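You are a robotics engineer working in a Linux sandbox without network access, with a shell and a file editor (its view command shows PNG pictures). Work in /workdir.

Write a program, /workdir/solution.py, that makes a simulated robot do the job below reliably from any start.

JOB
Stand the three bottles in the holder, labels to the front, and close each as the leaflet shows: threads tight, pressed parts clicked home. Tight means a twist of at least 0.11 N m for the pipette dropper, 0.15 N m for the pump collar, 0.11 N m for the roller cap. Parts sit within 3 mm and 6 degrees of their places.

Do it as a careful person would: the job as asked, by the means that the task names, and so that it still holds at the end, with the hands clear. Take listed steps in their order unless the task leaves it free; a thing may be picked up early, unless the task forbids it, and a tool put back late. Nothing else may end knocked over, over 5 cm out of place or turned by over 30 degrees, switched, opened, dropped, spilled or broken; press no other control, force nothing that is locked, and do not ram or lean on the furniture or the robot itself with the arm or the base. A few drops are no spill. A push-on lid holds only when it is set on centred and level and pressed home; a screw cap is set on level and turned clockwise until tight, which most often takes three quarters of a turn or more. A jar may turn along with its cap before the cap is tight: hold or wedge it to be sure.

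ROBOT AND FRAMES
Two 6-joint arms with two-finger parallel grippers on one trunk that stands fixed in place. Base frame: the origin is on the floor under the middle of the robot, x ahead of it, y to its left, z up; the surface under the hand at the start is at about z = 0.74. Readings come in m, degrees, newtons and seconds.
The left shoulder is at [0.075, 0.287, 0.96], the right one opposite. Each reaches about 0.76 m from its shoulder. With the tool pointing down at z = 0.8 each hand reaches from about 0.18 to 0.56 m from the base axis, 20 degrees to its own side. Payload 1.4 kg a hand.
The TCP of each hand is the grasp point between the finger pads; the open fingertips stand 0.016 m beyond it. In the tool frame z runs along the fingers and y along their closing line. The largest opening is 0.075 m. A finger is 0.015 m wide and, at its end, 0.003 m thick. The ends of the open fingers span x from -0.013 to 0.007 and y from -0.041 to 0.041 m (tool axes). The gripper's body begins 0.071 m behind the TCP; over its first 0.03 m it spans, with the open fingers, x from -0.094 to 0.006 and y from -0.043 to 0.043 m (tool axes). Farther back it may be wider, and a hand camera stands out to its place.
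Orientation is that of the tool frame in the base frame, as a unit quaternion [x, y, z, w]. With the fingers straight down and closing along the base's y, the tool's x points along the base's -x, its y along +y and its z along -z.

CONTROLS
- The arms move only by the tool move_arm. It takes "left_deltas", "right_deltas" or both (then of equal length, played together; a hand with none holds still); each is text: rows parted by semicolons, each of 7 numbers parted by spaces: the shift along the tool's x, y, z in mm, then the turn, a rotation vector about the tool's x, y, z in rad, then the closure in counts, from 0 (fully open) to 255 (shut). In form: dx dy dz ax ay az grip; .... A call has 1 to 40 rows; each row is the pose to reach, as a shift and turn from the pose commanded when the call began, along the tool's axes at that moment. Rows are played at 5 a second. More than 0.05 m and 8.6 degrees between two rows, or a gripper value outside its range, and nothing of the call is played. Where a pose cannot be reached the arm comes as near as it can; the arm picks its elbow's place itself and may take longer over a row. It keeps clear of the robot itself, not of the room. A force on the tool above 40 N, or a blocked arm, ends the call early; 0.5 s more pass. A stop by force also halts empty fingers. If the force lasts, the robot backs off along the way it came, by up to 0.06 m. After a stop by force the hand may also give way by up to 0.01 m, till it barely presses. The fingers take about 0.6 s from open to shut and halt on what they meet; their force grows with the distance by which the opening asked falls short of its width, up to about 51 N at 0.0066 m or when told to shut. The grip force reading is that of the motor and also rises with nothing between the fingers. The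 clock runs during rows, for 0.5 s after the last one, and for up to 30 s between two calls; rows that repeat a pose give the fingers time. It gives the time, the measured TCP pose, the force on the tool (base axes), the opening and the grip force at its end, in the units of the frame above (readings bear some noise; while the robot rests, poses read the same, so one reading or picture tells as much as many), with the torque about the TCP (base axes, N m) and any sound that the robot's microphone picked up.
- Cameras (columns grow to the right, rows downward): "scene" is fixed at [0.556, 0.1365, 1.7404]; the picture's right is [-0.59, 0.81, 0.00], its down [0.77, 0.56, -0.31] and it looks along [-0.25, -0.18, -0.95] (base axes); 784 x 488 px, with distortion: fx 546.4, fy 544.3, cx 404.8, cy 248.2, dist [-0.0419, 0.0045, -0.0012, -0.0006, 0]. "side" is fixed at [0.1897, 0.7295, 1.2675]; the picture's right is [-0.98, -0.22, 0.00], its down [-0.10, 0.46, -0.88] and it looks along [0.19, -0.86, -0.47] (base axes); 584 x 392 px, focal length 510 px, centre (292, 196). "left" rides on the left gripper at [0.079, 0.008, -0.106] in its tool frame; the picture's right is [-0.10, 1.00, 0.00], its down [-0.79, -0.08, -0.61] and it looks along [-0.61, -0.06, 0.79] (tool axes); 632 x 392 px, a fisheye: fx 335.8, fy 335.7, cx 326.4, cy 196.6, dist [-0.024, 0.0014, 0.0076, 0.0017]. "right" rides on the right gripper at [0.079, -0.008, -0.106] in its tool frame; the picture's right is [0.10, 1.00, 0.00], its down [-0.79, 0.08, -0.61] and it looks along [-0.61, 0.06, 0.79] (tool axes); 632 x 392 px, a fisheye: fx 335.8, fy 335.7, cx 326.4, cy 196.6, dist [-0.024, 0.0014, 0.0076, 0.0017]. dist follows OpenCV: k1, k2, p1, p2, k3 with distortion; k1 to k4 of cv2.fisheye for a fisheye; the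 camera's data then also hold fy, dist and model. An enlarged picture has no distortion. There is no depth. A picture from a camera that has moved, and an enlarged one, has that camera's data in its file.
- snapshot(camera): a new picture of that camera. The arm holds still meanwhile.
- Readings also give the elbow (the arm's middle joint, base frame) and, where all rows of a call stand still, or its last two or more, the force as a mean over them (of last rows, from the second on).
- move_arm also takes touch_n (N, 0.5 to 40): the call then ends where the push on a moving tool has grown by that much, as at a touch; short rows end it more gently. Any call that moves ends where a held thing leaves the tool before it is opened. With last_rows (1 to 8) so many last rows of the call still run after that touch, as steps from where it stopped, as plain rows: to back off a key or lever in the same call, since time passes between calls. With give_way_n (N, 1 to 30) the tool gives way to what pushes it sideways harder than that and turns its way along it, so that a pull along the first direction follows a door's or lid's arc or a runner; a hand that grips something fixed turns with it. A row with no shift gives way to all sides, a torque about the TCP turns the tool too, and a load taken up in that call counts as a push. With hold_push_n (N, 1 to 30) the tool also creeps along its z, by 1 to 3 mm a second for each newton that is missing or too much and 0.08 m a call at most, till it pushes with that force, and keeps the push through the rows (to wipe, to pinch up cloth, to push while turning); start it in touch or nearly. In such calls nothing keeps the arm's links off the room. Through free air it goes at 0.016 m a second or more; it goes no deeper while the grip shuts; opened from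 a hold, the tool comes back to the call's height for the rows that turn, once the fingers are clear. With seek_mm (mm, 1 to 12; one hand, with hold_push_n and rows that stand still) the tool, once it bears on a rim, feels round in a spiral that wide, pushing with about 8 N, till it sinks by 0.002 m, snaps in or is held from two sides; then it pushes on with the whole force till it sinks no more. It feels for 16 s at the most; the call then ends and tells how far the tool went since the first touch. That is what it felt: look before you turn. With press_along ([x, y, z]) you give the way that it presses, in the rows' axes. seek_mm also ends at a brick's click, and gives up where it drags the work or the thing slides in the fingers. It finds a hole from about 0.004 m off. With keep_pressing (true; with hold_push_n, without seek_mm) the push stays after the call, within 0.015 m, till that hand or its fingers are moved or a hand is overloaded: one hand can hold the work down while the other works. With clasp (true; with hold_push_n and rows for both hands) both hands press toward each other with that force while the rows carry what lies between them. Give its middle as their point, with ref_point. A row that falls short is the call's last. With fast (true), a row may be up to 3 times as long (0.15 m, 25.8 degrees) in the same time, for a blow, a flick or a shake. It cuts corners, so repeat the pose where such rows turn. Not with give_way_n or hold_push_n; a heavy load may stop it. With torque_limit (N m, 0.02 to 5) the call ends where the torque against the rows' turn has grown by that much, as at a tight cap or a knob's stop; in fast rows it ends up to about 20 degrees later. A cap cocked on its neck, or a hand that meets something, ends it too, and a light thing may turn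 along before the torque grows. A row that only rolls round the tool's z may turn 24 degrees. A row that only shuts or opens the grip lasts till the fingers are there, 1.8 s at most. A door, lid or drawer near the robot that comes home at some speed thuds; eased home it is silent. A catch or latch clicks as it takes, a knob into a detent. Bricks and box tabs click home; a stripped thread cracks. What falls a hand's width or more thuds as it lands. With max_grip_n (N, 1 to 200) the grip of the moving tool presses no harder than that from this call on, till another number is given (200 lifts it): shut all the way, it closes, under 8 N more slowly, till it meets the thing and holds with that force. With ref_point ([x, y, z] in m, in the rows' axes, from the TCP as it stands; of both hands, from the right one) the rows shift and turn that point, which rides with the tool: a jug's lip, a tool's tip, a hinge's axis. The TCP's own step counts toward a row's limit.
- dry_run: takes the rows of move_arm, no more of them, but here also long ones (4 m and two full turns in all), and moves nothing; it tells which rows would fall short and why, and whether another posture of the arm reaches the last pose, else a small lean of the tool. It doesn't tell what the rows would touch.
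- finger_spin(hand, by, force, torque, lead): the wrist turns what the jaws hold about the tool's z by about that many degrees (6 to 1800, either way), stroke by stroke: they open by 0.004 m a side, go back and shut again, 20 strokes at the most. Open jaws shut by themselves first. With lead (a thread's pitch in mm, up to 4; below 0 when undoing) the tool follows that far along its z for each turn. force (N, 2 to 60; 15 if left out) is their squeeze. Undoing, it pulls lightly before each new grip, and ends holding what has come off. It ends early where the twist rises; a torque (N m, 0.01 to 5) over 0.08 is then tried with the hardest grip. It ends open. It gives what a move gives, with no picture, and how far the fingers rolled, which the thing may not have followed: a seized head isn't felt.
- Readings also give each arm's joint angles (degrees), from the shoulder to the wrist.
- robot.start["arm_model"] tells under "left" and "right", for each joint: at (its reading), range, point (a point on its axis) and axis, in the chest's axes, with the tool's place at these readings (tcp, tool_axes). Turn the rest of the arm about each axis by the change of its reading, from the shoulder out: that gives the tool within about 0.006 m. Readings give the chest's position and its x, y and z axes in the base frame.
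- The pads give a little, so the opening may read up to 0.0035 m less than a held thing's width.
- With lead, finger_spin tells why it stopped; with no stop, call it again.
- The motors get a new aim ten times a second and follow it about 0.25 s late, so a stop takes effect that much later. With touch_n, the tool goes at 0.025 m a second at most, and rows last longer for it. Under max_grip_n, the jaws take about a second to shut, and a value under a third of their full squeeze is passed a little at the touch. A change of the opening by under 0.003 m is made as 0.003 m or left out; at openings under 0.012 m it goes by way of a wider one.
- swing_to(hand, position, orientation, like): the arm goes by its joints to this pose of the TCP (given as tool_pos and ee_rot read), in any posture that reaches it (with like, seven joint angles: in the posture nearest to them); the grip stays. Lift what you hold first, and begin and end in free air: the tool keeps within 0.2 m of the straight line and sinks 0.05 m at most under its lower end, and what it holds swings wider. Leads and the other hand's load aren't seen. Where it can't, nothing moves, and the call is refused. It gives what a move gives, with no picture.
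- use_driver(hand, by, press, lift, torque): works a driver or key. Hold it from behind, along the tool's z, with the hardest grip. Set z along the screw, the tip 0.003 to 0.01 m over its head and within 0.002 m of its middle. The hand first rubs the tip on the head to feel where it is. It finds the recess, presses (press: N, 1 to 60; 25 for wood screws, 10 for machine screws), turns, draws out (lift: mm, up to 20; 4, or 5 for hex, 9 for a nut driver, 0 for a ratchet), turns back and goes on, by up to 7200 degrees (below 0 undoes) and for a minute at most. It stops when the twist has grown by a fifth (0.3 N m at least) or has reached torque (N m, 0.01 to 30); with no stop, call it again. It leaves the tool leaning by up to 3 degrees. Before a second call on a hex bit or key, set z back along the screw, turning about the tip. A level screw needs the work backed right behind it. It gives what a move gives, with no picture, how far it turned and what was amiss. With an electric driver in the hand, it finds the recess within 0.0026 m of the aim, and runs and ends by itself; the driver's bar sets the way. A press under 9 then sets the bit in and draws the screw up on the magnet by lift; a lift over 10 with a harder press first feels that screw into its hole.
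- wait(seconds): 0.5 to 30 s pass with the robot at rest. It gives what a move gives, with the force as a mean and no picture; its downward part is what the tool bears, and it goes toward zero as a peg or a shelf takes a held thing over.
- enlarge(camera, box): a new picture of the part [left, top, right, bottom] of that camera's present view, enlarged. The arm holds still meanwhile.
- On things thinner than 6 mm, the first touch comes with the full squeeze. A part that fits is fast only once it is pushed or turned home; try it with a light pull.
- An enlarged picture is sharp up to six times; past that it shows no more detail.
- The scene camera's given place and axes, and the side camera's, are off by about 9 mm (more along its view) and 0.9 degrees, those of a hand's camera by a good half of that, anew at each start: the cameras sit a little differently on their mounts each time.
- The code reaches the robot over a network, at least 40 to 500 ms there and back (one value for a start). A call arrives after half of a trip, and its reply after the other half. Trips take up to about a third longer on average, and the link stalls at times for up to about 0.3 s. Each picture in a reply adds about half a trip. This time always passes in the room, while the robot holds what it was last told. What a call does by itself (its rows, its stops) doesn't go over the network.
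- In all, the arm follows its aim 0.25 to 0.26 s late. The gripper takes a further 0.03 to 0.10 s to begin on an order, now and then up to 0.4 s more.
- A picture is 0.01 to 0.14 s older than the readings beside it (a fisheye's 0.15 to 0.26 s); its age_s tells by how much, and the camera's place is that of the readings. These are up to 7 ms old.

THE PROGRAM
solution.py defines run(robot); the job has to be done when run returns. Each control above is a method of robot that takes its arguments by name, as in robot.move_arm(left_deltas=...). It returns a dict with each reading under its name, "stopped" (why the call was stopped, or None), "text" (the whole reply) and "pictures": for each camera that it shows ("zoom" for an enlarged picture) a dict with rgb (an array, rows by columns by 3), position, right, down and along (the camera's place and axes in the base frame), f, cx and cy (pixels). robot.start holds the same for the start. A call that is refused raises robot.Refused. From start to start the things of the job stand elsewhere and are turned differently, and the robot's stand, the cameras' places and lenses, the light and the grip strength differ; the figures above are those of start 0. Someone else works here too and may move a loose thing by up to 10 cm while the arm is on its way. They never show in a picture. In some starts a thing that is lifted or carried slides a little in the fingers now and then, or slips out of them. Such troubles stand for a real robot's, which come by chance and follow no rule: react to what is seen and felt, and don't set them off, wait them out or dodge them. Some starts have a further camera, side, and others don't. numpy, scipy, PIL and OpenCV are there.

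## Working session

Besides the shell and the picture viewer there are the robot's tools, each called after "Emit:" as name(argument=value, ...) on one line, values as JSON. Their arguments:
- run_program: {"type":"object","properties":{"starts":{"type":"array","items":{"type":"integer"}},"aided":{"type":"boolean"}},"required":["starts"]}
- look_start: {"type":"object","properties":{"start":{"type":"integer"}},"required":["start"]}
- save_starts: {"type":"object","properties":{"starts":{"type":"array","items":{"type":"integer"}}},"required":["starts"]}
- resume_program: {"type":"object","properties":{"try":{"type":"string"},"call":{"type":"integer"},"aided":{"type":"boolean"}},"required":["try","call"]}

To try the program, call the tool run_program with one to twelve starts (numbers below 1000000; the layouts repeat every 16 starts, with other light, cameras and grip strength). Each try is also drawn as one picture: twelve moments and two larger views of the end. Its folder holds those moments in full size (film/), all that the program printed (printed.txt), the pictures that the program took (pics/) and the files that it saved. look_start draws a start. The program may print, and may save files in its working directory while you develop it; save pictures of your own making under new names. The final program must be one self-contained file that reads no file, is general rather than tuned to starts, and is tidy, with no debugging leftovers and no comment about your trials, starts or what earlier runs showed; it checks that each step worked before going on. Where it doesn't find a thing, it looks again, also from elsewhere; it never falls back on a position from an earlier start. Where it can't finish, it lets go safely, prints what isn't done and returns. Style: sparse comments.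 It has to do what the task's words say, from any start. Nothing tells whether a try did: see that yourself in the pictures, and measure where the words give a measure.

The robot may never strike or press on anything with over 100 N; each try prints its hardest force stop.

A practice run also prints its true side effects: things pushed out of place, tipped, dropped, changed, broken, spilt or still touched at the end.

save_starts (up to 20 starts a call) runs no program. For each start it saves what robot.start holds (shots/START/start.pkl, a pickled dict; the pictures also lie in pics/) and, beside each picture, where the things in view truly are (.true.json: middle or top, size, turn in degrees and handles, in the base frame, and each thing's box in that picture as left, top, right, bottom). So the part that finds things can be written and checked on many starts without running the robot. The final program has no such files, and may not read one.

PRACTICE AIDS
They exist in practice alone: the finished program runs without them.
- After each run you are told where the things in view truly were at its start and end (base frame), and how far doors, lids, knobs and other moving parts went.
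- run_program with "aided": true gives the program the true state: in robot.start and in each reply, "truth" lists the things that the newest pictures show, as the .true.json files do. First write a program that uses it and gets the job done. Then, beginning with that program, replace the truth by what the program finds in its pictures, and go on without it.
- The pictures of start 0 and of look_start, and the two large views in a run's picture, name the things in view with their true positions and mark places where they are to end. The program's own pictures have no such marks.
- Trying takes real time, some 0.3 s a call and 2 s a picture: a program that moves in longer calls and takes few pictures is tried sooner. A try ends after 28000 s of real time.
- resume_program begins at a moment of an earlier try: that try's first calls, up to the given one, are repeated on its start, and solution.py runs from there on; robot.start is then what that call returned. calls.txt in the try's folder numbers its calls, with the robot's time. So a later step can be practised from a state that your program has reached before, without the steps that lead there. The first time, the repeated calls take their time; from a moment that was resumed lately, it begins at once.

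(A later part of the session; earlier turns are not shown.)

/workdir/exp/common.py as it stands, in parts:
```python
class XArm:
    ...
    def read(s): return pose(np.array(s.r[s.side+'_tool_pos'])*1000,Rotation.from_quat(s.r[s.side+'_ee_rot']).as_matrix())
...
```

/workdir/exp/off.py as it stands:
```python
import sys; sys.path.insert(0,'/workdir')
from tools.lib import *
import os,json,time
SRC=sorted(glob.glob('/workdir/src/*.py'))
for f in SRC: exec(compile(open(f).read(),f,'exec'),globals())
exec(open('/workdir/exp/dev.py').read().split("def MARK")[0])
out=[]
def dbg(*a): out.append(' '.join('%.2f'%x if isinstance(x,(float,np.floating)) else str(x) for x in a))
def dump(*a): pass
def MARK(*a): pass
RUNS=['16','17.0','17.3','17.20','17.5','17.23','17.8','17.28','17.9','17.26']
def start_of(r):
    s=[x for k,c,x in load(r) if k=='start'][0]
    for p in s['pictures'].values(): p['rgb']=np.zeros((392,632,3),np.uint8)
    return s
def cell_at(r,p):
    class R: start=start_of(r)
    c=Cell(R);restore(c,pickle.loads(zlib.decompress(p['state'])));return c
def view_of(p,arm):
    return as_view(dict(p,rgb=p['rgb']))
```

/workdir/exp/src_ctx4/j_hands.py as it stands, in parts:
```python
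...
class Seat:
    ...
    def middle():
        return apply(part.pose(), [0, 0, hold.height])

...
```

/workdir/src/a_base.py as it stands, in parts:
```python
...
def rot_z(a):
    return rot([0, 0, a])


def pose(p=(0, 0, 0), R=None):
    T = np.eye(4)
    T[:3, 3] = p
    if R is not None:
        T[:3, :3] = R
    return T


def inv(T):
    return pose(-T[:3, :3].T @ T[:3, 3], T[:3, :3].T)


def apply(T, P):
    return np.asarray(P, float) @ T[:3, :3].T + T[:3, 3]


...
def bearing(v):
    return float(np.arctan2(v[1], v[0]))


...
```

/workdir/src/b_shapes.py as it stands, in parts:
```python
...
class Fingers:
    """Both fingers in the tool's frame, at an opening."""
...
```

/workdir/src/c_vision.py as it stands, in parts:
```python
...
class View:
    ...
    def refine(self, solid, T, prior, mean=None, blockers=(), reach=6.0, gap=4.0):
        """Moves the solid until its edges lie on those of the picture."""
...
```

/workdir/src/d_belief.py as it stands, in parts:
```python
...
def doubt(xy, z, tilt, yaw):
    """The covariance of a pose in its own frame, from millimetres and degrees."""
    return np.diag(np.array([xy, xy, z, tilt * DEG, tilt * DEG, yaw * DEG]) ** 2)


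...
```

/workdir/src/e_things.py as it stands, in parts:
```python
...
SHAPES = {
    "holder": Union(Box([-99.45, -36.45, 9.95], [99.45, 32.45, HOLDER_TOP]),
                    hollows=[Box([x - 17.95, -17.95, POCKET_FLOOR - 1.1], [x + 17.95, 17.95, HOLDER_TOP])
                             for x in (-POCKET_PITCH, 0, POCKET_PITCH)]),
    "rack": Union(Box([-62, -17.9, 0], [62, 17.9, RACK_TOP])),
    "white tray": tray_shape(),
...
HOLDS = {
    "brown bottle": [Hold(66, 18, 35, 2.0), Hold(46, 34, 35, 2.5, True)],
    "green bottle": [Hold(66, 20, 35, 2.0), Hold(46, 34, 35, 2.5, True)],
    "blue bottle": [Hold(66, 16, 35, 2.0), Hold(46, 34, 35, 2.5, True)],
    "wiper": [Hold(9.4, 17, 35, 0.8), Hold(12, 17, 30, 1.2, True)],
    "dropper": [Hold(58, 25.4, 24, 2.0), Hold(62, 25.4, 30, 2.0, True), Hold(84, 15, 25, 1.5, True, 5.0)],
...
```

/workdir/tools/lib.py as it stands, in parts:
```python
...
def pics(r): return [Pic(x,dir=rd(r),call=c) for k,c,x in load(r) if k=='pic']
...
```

```bash
cd /workdir && cat > exp/ratio.py <<'E'
# scale of each seated part relative to its base, from coaxiality and known height
exec(open('/workdir/exp/off.py').read())
res={}
for r in sys.argv[1:]:
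    for p in pics(r):
        if not p.get('state') or not p['fits']: continue
        F={s:(T,bl) for s,T,g,bl in p['fits'] if g}
        names=[n for n in F if isinstance(n,str) and n in HOLDS]
        if len(F)<2 or not names: continue
        c=cell_at(r,p)
        for n in names:
            t=c.things[n];b=c.seats[n].base;tr=p['truth']
            if t.parent is not b or b.name not in F or n not in tr or tr[n]['tilt']>2: continue
            v=view_of(p,None);S=lambda n:Fingers(*n[1:]) if isinstance(n,tuple) else SHAPES[n]
            B=v.refine(b.solid,F[b.name][0],np.linalg.inv(doubt(30,30,.25,1)),None,[(S(x),X) for x,X in F[b.name][1]],3.0)
            T0=pose(F[n][0][:3,3],B.T[:3,:3]@rot_z(bearing((inv(B.T)@F[n][0])[:3,0])))
            A=v.refine(t.solid,T0,np.linalg.inv(doubt(30,30,.25,.5)),None,[(S(x),X) for x,X in F[n][1]],3.0)
            if min(A.support,B.support)<.55: continue
            eye=inv(B.T)[:3,3];mid=apply(inv(B.T)@A.T,t.middle);ax=c.seats[n].local[:3,3]+t.middle
            d=mid-eye;k=(ax-eye)[:2]@d[:2]/(d[:2]@d[:2]);z=eye[2]+k*d[2]-k*t.middle[2]
            foot=tr[n]['foot_top_z'][0]*1000-tr[b.name]['foot_top_z'][0]*1000+58*(n=='pump')
            kz=(foot-eye[2])/(d[2]-t.middle[2])
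            res.setdefault(n,[]).append((100*(1/k-1),z-foot,100*(1/kz-1)))
for n,x in res.items(): x=np.array(x);print(n,len(x),'share by axis',np.round(np.median(x[:,0]),2),'sd',x[:,0].std().round(2),'dz then',np.round(np.median(x[:,1]),2),'share by height',np.round(np.median(x[:,2]),2),x[:,2].std().round(2))
E
export OMP_NUM_THREADS=1; python3 exp/ratio.py 18.13 > /tmp/o1 2>&1 & python3 exp/ratio.py 18.6 > /tmp/o2 2>&1; wait; cat /tmp/o1 /tmp/o2
for r in 13 6; do grep 'line up\|seen \[\| down \| left \|resting\|press\|TEXT\|=====' runs/018_start$r/log.txt | awk '/===== collar/{s=1} /===== ball/{s=0} !s' | grep -v '===== \(held\|over\)' | sed 's/tilt \[[^]]*\]//' | cut -c1-150 > /tmp/l$r; done; cat /tmp/l13
```

```text
brown bottle 3 share by axis -0.38 sd 0.45 dz then 0.1 share by height -1.07 0.52
green bottle 3 share by axis -1.1 sd 0.51 dz then -0.15 share by height -1.01 0.47
blue bottle 3 share by axis -0.58 sd 0.23 dz then 0.2 share by height -0.76 0.15
wiper 1 share by axis -1.56 sd 0.0 dz then 0.11 share by height -1.65 0.0
dropper 4 share by axis -0.12 sd 0.39 dz then 0.5 share by height -0.34 0.45
pump 1 share by axis 0.58 sd 0.0 dz then 0.37 share by height 0.33 0.0
ball 1 share by axis -0.96 sd 0.0 dz then 0.47 share by height -1.3 0.0
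cap 5 share by axis -0.44 sd 0.27 dz then 0.14 share by height -0.74 0.58
brown bottle 2 share by axis -0.88 sd 0.63 dz then 0.4 share by height -1.1 0.43
green bottle 3 share by axis -1.6 sd 0.33 dz then -0.84 share by height -1.07 0.18
blue bottle 3 share by axis -0.48 sd 1.06 dz then 0.17 share by height -0.58 0.92
wiper 1 share by axis -1.51 sd 0.0 dz then 0.06 share by height -1.57 0.0
pump 1 share by axis 1.62 sd 0.0 dz then 0.84 share by height 0.97 0.0
ball 1 share by axis -1.3 sd 0.0 dz then 0.82 share by height -1.97 0.0
cap 4 share by axis -0.37 sd 0.4 dz then -0.13 share by height 0.14 0.46
[0] ===== survey t=0 real 0
[6] LOOK left [480. -40. 740.] 0 ['holder']
[8] LOOK left [460. 220. 740.] 0 ['white tray', 'brown bottle', 'green bottle', 'blue bottle', 'cap', 'cover']
[19] LOOK left [462.21 197.45 740.  ] 0 ['white tray', 'cover']
[24] LOOK left [441.56 195.31 740.  ] 0.800 ['cover']
[40] ===== brown bottle t=95 real 210
[40] PLAN brown bottle 0.295 left h 66 lean 8.000 spin 30.000 via None
[56]  line up [-0.55 -0.31  0.  ] gap 9.369  <brown  [368 -25 784 859] y-33 t2> <holder [417 -61 740 776] y-34 t0>
[58]  line up [ 1.13 -1.33 -0.  ] gap 9.134  <brown  [369 -25 784 860] y-33 t2> <holder [417 -61 740 776] y-34 t0>
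[60]  line up [-0.09  0.49  0.  ] gap 9.312  <brown  [368 -24 784 859] y-33 t2> <holder [417 -61 740 776] y-34 t0>
[62]  seen [-0.8   0.17 12.06] <brown  [366 -22 766 840] y-33 t0> <holder [417 -61 740 776] y-34 t0>
[64]  down [-0.45  0.51  0.41] [-0.4  1.   3.3] <brown  [366 -22 754 828] y-34 t0> <holder [417 -61 740 776] y-34 t0>
[67]  left brown bottle [-64.35   0.89  14.56] [ 0.69 -0.63 -0.11] <brown  [366 -22 754 828] y-34 t0>
[67] ===== green bottle t=144 real 305
[67] PLAN green bottle 0.381 left h 66 lean 15.000 spin 20.000 via None
[80]  line up [-0.63  1.1  -0.  ] gap 5.719  <green  [420 -59 783 857] y-33 t1> <holder [417 -61 740 776] y-34 t0>
[82]  line up [ 0.01 -0.21  0.  ] gap 5.130  <green  [420 -59 783 857] y-33 t0> <holder [417 -61 740 776] y-34 t0>
[84]  seen [ 0.14 -0.04 19.17] <green  [419 -58 775 849] y-33 t0> <holder [417 -61 740 776] y-34 t0>
[86]  down [-0.69 -0.47 -1.05] [-1.   0.1  1.6] <green  [419 -58 754 828] y-33 t0> <holder [417 -61 740 776] y-34 t0>
[89]  left green bottle [ 1.54  0.27 11.84] [ 0.38 -0.6  -0.08] <green  [419 -58 754 828] y-33 t0>
[89] ===== blue bottle t=178 real 384
[89] PLAN blue bottle 1.682 left h 66 lean 28.000 spin 0.000 via None
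[103]  line up [-2.1  1.8 -0. ] gap 3.462  <blue b [472 -93 779 853] y-34 t1> <holder [417 -61 740 776] y-34 t0>
[105]  line up [ 0.67 -0.15 -0.  ] gap 6.533  <blue b [475 -96 782 857] y-34 t1> <holder [417 -61 740 776] y-34 t0>
[107]  line up [0.5  0.34 0.  ] gap 6.869  <blue b [475 -95 782 857] y-34 t1> <holder [417 -61 740 776] y-34 t0>
[109]  seen [-1.5   0.88 13.4 ] <blue b [473 -93 764 839] y-34 t1> <holder [417 -61 740 776] y-34 t0>
[111]  down [-2.08 -0.16  1.72] [ 2.5 -1.7  3.7] <blue b [473 -93 754 828] y-34 t1> <holder [417 -61 740 776] y-34 t0>
[114]  left blue bottle [64.05  0.19 14.13] [ 0.06  0.36 -0.55] <blue b [473 -93 754 828] y-34 t0>
[114] ===== wiper t=224 real 498
[128]  line up [-0.73  0.1   0.  ] gap 9.365  <wiper [368 -20 837 851] y-50 t2> <brown  [366 -22 754 828] y-34 t0>
[130]  line up [0.94 1.2  0.  ] gap 9.786  <wiper [370 -19 837 851] y-50 t3> <brown  [366 -22 754 828] y-34 t0>
[132]  line up [-0.39  0.08  0.  ] gap 9.286  <wiper [368 -20 837 851] y-50 t2> <brown  [366 -22 754 828] y-34 t0>
[134]  seen [-0.11 -0.23  1.77] <wiper [365 -22 821 834] y-50 t0> <brown  [365 -23 754 828] y-34 t0>
[135]  down [-0.63  0.36  1.91] [0.7 0.7 3.2] <wiper [365 -22 821 834] y-50 t0> <brown  [365 -23 754 828] y-34 t0>
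[137]  press 12 [-1.9 -0.7 10.9] [-1.41 -0.49  0.56] False
[138]  press 17 [-0.2 -0.3 15. ] [-2.73 -1.05 -0.59] False
[139]  press 22 [-1.4  0.1 20.5] [-4.31 -1.78 -1.94] False
[140]   TEXT ['heard: snap']
[140]  press 27 [-0.9 -1.6 23.7] [-6.28 -3.23 -6.74] True
[144]  left wiper [-0.02 -0.14 66.72] [-0.09  0.03 69.8 ] <wiper [366 -23 820 833] y-50 t0>
[144] ===== dropper t=275 real 607
[157]  line up [-0.28 -1.39 -0.  ] gap 7.716  <droppe [368 -23 838 937] y43 t2> <brown  [366 -23 754 828] y-34 t0>
[159]  line up [1.18 0.13 0.  ] gap 7.515  <droppe [368 -22 838 938] y43 t2> <brown  [366 -23 754 828] y-34 t0>
[161]  seen [ 0.34 -1.17 60.71] <droppe [367 -25 824 924] y43 t1> <brown  [366 -23 754 828] y-34 t1>
[164]  down [-1.44  1.53 19.21] [-1.   0.4  0.2] <droppe [367 -25 783 882] y43 t1> <brown  [367 -23 754 828] y-34 t1>
[167]  left dropper [ 0.66  0.51 19.08] [ 0.47 -1.05 -0.11] <droppe [366 -23 771 870] y43 t0>
[167] STROKES dropper 2.786 left [  8.  80. 180.]
[201]  left dropper [-0.14 -0.37 12.23] [-0.63 -0.03 -0.1 ] <droppe [366 -22 765 864] y43 t0>
[201] ===== pump t=390 real 894
[217]  line up [-0.22 -0.35  0.  ] gap 9.864  <pump [420 -57 836 916] y-34 t2> <green  [419 -58 754 828] y-33 t0>
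[219]  seen [-0.35 -1.83 49.82] <pump [418 -59 819 898] y-34 t1> <green  [419 -58 754 828] y-33 t0>
[223]  down [-1.    0.47  1.35] [1.2 0.7 2.8] <pump [419 -59 770 850] y-33 t1> <green  [419 -58 754 828] y-33 t0>
[226]  left pump [-0.08 -0.62 75.52] [  0.2    0.15 179.81] <pump [419 -58 770 849] y-33 t0>
[691] ===== ball t=1336 real 2945
[707]  line up [1.25 0.46 0.  ] gap 8.003  <ball [477 -92 835 858] y-70 t2> <blue b [473 -94 754 828] y-34 t0>
[709]  line up [1.73 2.02 0.  ] gap 7.937  <ball [477 -91 835 858] y-70 t2> <blue b [473 -94 754 828] y-34 t0>
[711]  line up [ 0.57  1.18 -0.  ] gap 8.044  <ball [476 -92 835 858] y-70 t2> <blue b [473 -94 754 828] y-34 t0>
[713]  line up [-0.11  0.27  0.  ] gap 7.959  <ball [475 -92 835 858] y-70 t2> <blue b [473 -94 754 828] y-34 t0>
[715]  seen [-0.44 -0.66  2.15] <ball [472 -94 821 843] y-70 t1> <blue b [472 -94 754 828] y-34 t0>
[716]  down [-0.97 -0.18  2.37] [1.4 0.1 3.2] <ball [472 -94 821 843] y-70 t1> <blue b [472 -94 754 828] y-34 t0>
[718]  press 12 [ 2.8  2.2 12.2] [-0.95  0.36  0.53] False
[719]  press 17 [-0.1 -0.2 15.1] [-1.25 -0.54 -0.63] False
[720]   TEXT ['heard: snap']
[720]  press 22 [-1.4 -0.9 18.7] [-1.81 -0.73 -2.55] True
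[724]  left ball [-0.64 -0.66 67.76] [-0.38 -0.44 49.73] <ball [472 -94 820 842] y-70 t0>
[724] ===== cap t=1401 real 3077
[737]  line up [ 0.78 -3.3  -0.  ] gap 9.802  <cap [476 -96 843 875] y-105 t1> <blue b [472 -94 754 828] y-34 t0>
[739]  line up [ 0.52  0.05 -0.  ] gap 10.499  <cap [476 -93 843 875] y-105 t2> <blue b [472 -94 754 828] y-34 t0>
[741]  seen [ 0.78  1.32 20.27] <cap [474 -93 836 867] y-105 t1> <blue b [472 -94 754 828] y-34 t0>
[741]  resting [ 1.12  2.53 19.  ] size 1.02%
[743]  line up [-0.81 -1.16 -0.  ] gap 10.600  <cap [474 -94 844 876] y-105 t1> <blue b [472 -94 754 828] y-34 t0>
[745]  line up [ 0.41 -0.73  0.  ] gap 10.674  <cap [474 -94 845 877] y-105 t1> <blue b [472 -94 754 828] y-34 t0>
[747]  line up [ 0.64  0.03 -0.  ] gap 10.759  <cap [475 -93 845 877] y-105 t1> <blue b [472 -94 754 828] y-34 t0>
[749]  seen [-0.36 -0.6  10.97] <cap [471 -95 827 859] y-105 t1> <blue b [472 -94 754 828] y-34 t0>
[750]  down [-0.01  0.31  6.56] [3.7 1.6 4.7] <cap [472 -94 822 854] y-105 t1> <blue b [472 -94 754 828] y-34 t1>
[753]  left cap [-0.12  0.14 69.02] [-0.33 -0.21 20.23] <cap [472 -94 823 854] y-105 t0>
[783]  left cap [-0.5   0.46 63.04] [ 0.41 -0.8  20.23] <cap [472 -94 817 848] y-98 t0>
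[783] ===== park t=1507 real 3335
[784] ===== end t=1512 real 3342
```

```bash
cd /workdir && sed -n '1,133p' runs/018_start13/log.txt | grep -v ' pic \|settle\|NOT SEEN \(holder\|white\)' | cut -c1-200 | grep -v '  fit [a-z]* [bt]' | head -90
```

```text
[0] ===== survey t=0 real 0
[3]   fit fingers  sup 0.91 weak 0.83 n 123 surprise 1.2 [-1.64  2.52  0.96  0.11 -0.41 -0.61] size 0.0%
[6]   fit fingers  sup 0.90 weak 0.76 n 116 surprise 1.5 [-5.27  2.46  5.85 -0.23  0.33 -0.29] size 0.0%
[6] LOOK left [480. -40. 740.] 0 ['holder']
[8]  guesses True [('holder', 0.82, [418.0, -56.0])]
[8]  rivals [('holder', 0.82)]
[8]   fit holder  sup 0.72 weak 0.59 n 558 surprise 0.4 [ 0.35 -0.3  -2.63 -0.11  0.82  0.87] size 0.0%
[8]  FOUND holder [422.99 -59.25 762.98] [ 0. -0.  1.] <holder [417 -61 740 776] y-34 t0>
[8] LOOK left [460. 220. 740.] 0 ['white tray', 'brown bottle', 'green bottle', 'blue bottle', 'cap', 'cover']
[10]  guesses True [('white tray', 0.55, [445.0, 200.0])]
[10]  rivals [('white tray', 0.56)]
[10]  guesses True [('blue bottle', 0.88, [517.0, 239.0]), ('green bottle', 0.87, [442.0, 240.0]), ('brown bottle', 0.87, [514.0, 152.0]), ('brown bottle', 0.87, [518.0, 144.0]), ('brown bottle', 0.87
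[11]  rivals [('blue bottle', 0.88), ('blue bottle', 0.83), ('blue bottle', 0.38)]
[11]   label blue bottle {3: 0.138}
[11]  FOUND blue bottle [513.85 239.91 779.01] [ 0.   -0.01  1.  ] <blue b [512 238 744 818] y-90 t0>
[12]  rivals [('green bottle', 0.9), ('green bottle', 0.88)]
[12]   label green bottle {3: 0.073}
[12]  FOUND green bottle [437.69 239.52 778.83] [ 0.   -0.01  1.  ] <green  [437 238 744 818] y-90 t0>
[13]  rivals [('brown bottle', 0.85), ('brown bottle', 0.47), ('brown bottle', 0.85), ('brown bottle', 0.45)]
[13]   label brown bottle {1: 0.003, 2: 0.088}
[13]  FOUND brown bottle [507.34 154.24 778.69] [-0. -0.  1.] <brown  [506 154 744 818] y-90 t0>
[14]  rivals [('cap', 0.91)]
[14]   fit cap  sup 0.81 weak 0.65 n 265 surprise 2.6 [-4.54  2.14  3.5   0.17  0.57 -0.01] size 0.0%
[14]  FOUND cap [391.37 155.1  757.31] [ 0.01 -0.    1.  ] <cap [391 154 744 775] y-90 t0>
[15]  rivals [('cover', 0.52)]
[16]  rivals [('cover', 0.0)]
[17]  rivals [('cover', 0.36)]
[18]  rivals [('cover', 0.0)]
[18]  guesses False [('cover', 0.45, [660.0, 79.0])]
[19]  rivals [('cover', 0.34)]
[19] LOOK left [462.21 197.45 740.  ] 0 ['white tray', 'cover']
[21]   fit holder SLIP sup 0.70 weak 0.59 n 26 surprise 2.5 [-13.42   2.96  -4.12   0.43   0.67  -1.86] size -0.1%
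[21]   fit cap  sup 0.76 weak 0.54 n 88 surprise 0.6 [-0.13 -0.09 -0.04  0.06  0.01  0.04] size 0.8%
[21]  guesses True [('white tray', 0.98, [442.0, 193.0])]
[21]  rivals [('white tray', 0.98)]
[21]  FOUND white tray [441.55 195.31 750.  ] [-0. -0.  1.] <white  [441 196 740 751] y-90 t0>
[21]  guesses True [('cover', 0.73, [368.0, 235.0]), ('cover', 0.46, [643.0, 187.0])]
[22]  rivals [('cover', 0.45)]
[23]  rivals [('cover', 0.36)]
[23]  guesses False [('cover', 0.44, [663.0, 81.0])]
[24]  rivals [('cover', 0.31)]
[24] LOOK left [441.56 195.31 740.  ] 0.800 ['cover']
[26]   fit cap SLIP sup 0.77 weak 0.52 n 66 surprise 0.8 [ 2.95  0.52 -0.69 -0.04 -0.18  0.02] size 1.0%
[26]  guesses True [('cover', 0.87, [370.0, 236.0]), ('cover', 0.57, [647.0, 191.0]), ('cover', 0.44, [658.0, 86.0])]
[27]  rivals [('cover', 0.85)]
[27]   fit cover  sup 0.75 weak 0.63 n 264 surprise 1.7 [ 1.03  1.13 -6.32 -0.13  0.08  0.06] size 0.0%
[27]  FOUND cover [370.26 235.77 767.33] [0. 0. 1.] <cover [370 239 744 791] y-90 t0>
[27] LOOK right [417.14 -51.46 739.98] 0 []
[30]   fit holder  sup 0.84 weak 0.70 n 540 surprise 2.0 [ 2.93  5.31  0.42  1.59 -0.14  0.93] size -0.0%
[30] LOOK right [ 397.14 -311.46  739.98] 0 ['grey tray', 'rack', 'dropper', 'pump', 'collar', 'button', 'ball', 'wiper']
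[32]   fit holder  sup 0.83 weak 0.28 n 119 surprise 2.0 [ 7.12  2.35 -1.68 -0.39 -0.25 -0.02] size -0.2%
[32]  guesses True [('rack', 1.03, [496.0, -264.0]), ('rack', 0.46, [498.0, -297.0])]
[32]  rivals [('rack', 1.03)]
[32]   fit rack  sup 0.93 weak 0.83 n 184 surprise 1.2 [-1.19  3.96  2.91 -0.07  0.17  1.82] size 0.0%
[32]  FOUND rack [ 492.93 -265.08  776.01] [-0.  0.  1.] <rack [ 419 -272  740  808] y-86 t0>
[32]  guesses True [('grey tray', 0.53, [421.0, -271.0])]
[32]  rivals [('grey tray', 0.53)]
[32]  guesses False [('dropper', 0.82, [341.0, -329.0]), ('dropper', 0.81, [346.0, -335.0])]
[33]  rivals [('dropper', 0.79), ('dropper', 0.79)]
[33]   fit dropper  sup 0.69 weak 0.44 n 268 surprise 4.4 [ -0.53  -5.12   4.93 -13.48  -5.42   0.01] size 0.0%
[33]  FOUND dropper [ 344.17 -335.43  756.28] [-0.5  -0.86  0.09] <droppe [ 345 -335  736  775] y-32 t85>
[33]  guesses True [('pump', 0.89, [495.0, -301.0]), ('collar', 0.72, [430.0, -320.0]), ('button', 0.71, [354.0, -275.0]), ('wiper', 0.65, [423.0, -219.0]), ('ball', 0.64, [427.0, -270.0]), ('button',
[34]  rivals [('pump', 0.86)]
[34]   fit pump  sup 0.76 weak 0.59 n 257 surprise 1.0 [-0.74 -0.52 -1.64  0.13  0.37 -0.01] size 0.0%
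[34]  FOUND pump [ 494.9  -301.85  789.54] [0.   0.01 1.  ] <pump [ 494 -302  750  829] y-86 t0>
[35]  rivals [('collar', 0.7), ('button', 0.44)]
[35]   fit collar  sup 0.70 weak 0.60 n 286 surprise 2.3 [-5.76 -0.76  8.58 -0.34  0.47  0.03] size 0.0%
[35]  FOUND collar [ 427.82 -320.92  750.07] [0.01 0.01 1.  ] <collar [ 428 -321  744  758] y-86 t0>
[36]  rivals [('button', 0.85)]
[36]   fit button  sup 0.85 weak 0.71 n 161 surprise 3.2 [-5.81 -1.46 10.75 -0.52  0.08  0.02] size 0.0%
[36]  FOUND button [ 350.22 -275.5   750.39] [0.   0.01 1.  ] <button [ 352 -276  744  758] y-86 t0>
[37]  rivals [('wiper', 0.77)]
[37]   fit wiper  sup 0.77 weak 0.70 n 193 surprise 2.8 [-6.81 -3.1   8.19 -0.78  0.62  0.02] size 0.0%
[37]  FOUND wiper [ 419.47 -219.98  749.53] [0.01 0.01 1.  ] <wiper [ 421 -221  744  757] y-86 t0>
[38]  rivals [('ball', 0.78)]
[38]   fit ball  sup 0.78 weak 0.68 n 215 surprise 2.3 [-5.27 -0.73  4.28 -0.42  0.09  0.01] size 0.0%
[38]  FOUND ball [ 423.74 -269.9   753.1 ] [0.   0.01 1.  ] <ball [ 424 -271  744  766] y-86 t0>
[38] LOOK right [ 424.81 -277.48  740.  ] 0 ['grey tray']
[40]   fit holder  sup 0.88 weak 0.64 n 169 surprise 1.7 [-1.18 -1.31 -2.54 -0.4   0.13  0.09] size -0.4%
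[40]   fit rack  sup 0.92 weak 0.81 n 189 surprise 0.9 [-0.07  0.37  0.65  0.05  0.14 -0.08] size 0.3%
[40]   fit wiper  sup 0.62 weak 0.39 n 61 surprise 2.2 [ 1.32  0.74 -0.1   0.12 -0.2   0.05] size 1.7%
[40]   fit dropper  sup 0.78 weak 0.62 n 128 surprise 1.4 [-0.12  0.66 -0.35  0.02  0.02  0.01] size 0.6%
[40]   fit collar  sup 0.71 weak 0.56 n 85 surprise 0.8 [-0.33 -0.15  0.59 -0.01  0.06 -0.04] size 1.5%
[40]   fit button  sup 0.71 weak 0.54 n 41 surprise 0.3 [-0.14 -0.01  0.39  0.01  0.01 -0.  ] size 2.1%
[40]   fit ball  sup 0.67 weak 0.50 n 61 surprise 0.4 [ 0.21  0.01 -0.15  0.04 -0.05 -0.  ] size 1.0%
[40]  guesses True [('grey tray', 1.06, [420.0, -272.0])]
[40]  rivals [('grey tray', 1.06)]
[40]  FOUND grey tray [ 419.13 -272.14  749.94] [-0.  0.  1.] 
```

```bash
cd /workdir && wc -l src/*.py exp/*.py tools/*.py
```

```text
   180 src/a_base.py
   183 src/b_shapes.py
   192 src/c_vision.py
   169 src/d_belief.py
   178 src/e_things.py
   164 src/f_arm.py
   188 src/g_plan.py
   132 src/h_cell.py
   319 src/i_find.py
   266 src/j_hands.py
   100 src/k_job.py
    36 exp/common.py
    88 exp/dev.py
    44 exp/dims6.py
    31 exp/dims6b.py
    20 exp/e2.py
    39 exp/e3.py
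    32 exp/e4.py
    14 exp/e5.py
    46 exp/e6.py
    21 exp/fchk.py
     3 exp/m1.py
    29 exp/m2.py
     7 exp/m3.py
    20 exp/off.py
    37 exp/off6.py
    31 exp/planchk.py
    24 exp/ratio.py
    19 exp/zchk.py
    11 tools/build.py
     4 tools/ed.py
    95 tools/lib.py
    11 tools/mk.py
     8 tools/show.py
  2741 total
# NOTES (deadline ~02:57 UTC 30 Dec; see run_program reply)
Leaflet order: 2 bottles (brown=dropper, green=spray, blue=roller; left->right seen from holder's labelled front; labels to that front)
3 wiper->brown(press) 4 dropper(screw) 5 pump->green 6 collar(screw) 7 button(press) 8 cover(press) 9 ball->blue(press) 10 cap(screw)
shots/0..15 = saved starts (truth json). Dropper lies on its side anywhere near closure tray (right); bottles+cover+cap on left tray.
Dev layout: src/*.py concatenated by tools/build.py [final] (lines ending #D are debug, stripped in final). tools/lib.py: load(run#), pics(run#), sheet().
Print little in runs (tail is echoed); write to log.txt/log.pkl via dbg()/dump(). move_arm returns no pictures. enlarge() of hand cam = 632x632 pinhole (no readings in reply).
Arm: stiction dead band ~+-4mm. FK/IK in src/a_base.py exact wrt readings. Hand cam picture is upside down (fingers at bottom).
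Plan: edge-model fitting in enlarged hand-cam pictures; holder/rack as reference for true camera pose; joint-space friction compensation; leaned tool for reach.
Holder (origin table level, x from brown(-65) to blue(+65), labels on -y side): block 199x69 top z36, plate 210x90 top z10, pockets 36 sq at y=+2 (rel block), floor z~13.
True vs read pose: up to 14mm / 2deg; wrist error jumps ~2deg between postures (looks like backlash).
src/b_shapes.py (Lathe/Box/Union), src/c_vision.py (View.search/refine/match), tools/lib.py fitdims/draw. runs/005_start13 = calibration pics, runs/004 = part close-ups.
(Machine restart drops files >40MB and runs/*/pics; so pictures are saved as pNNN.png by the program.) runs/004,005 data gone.
Finger (tool frame): tip z=16, front edge x=+6, tip flat x -6..5, back edge 45deg, inner faces diverge 2.3deg toward base, thick 2.5 tip/6.5 at z-11/21 at z-50.
```

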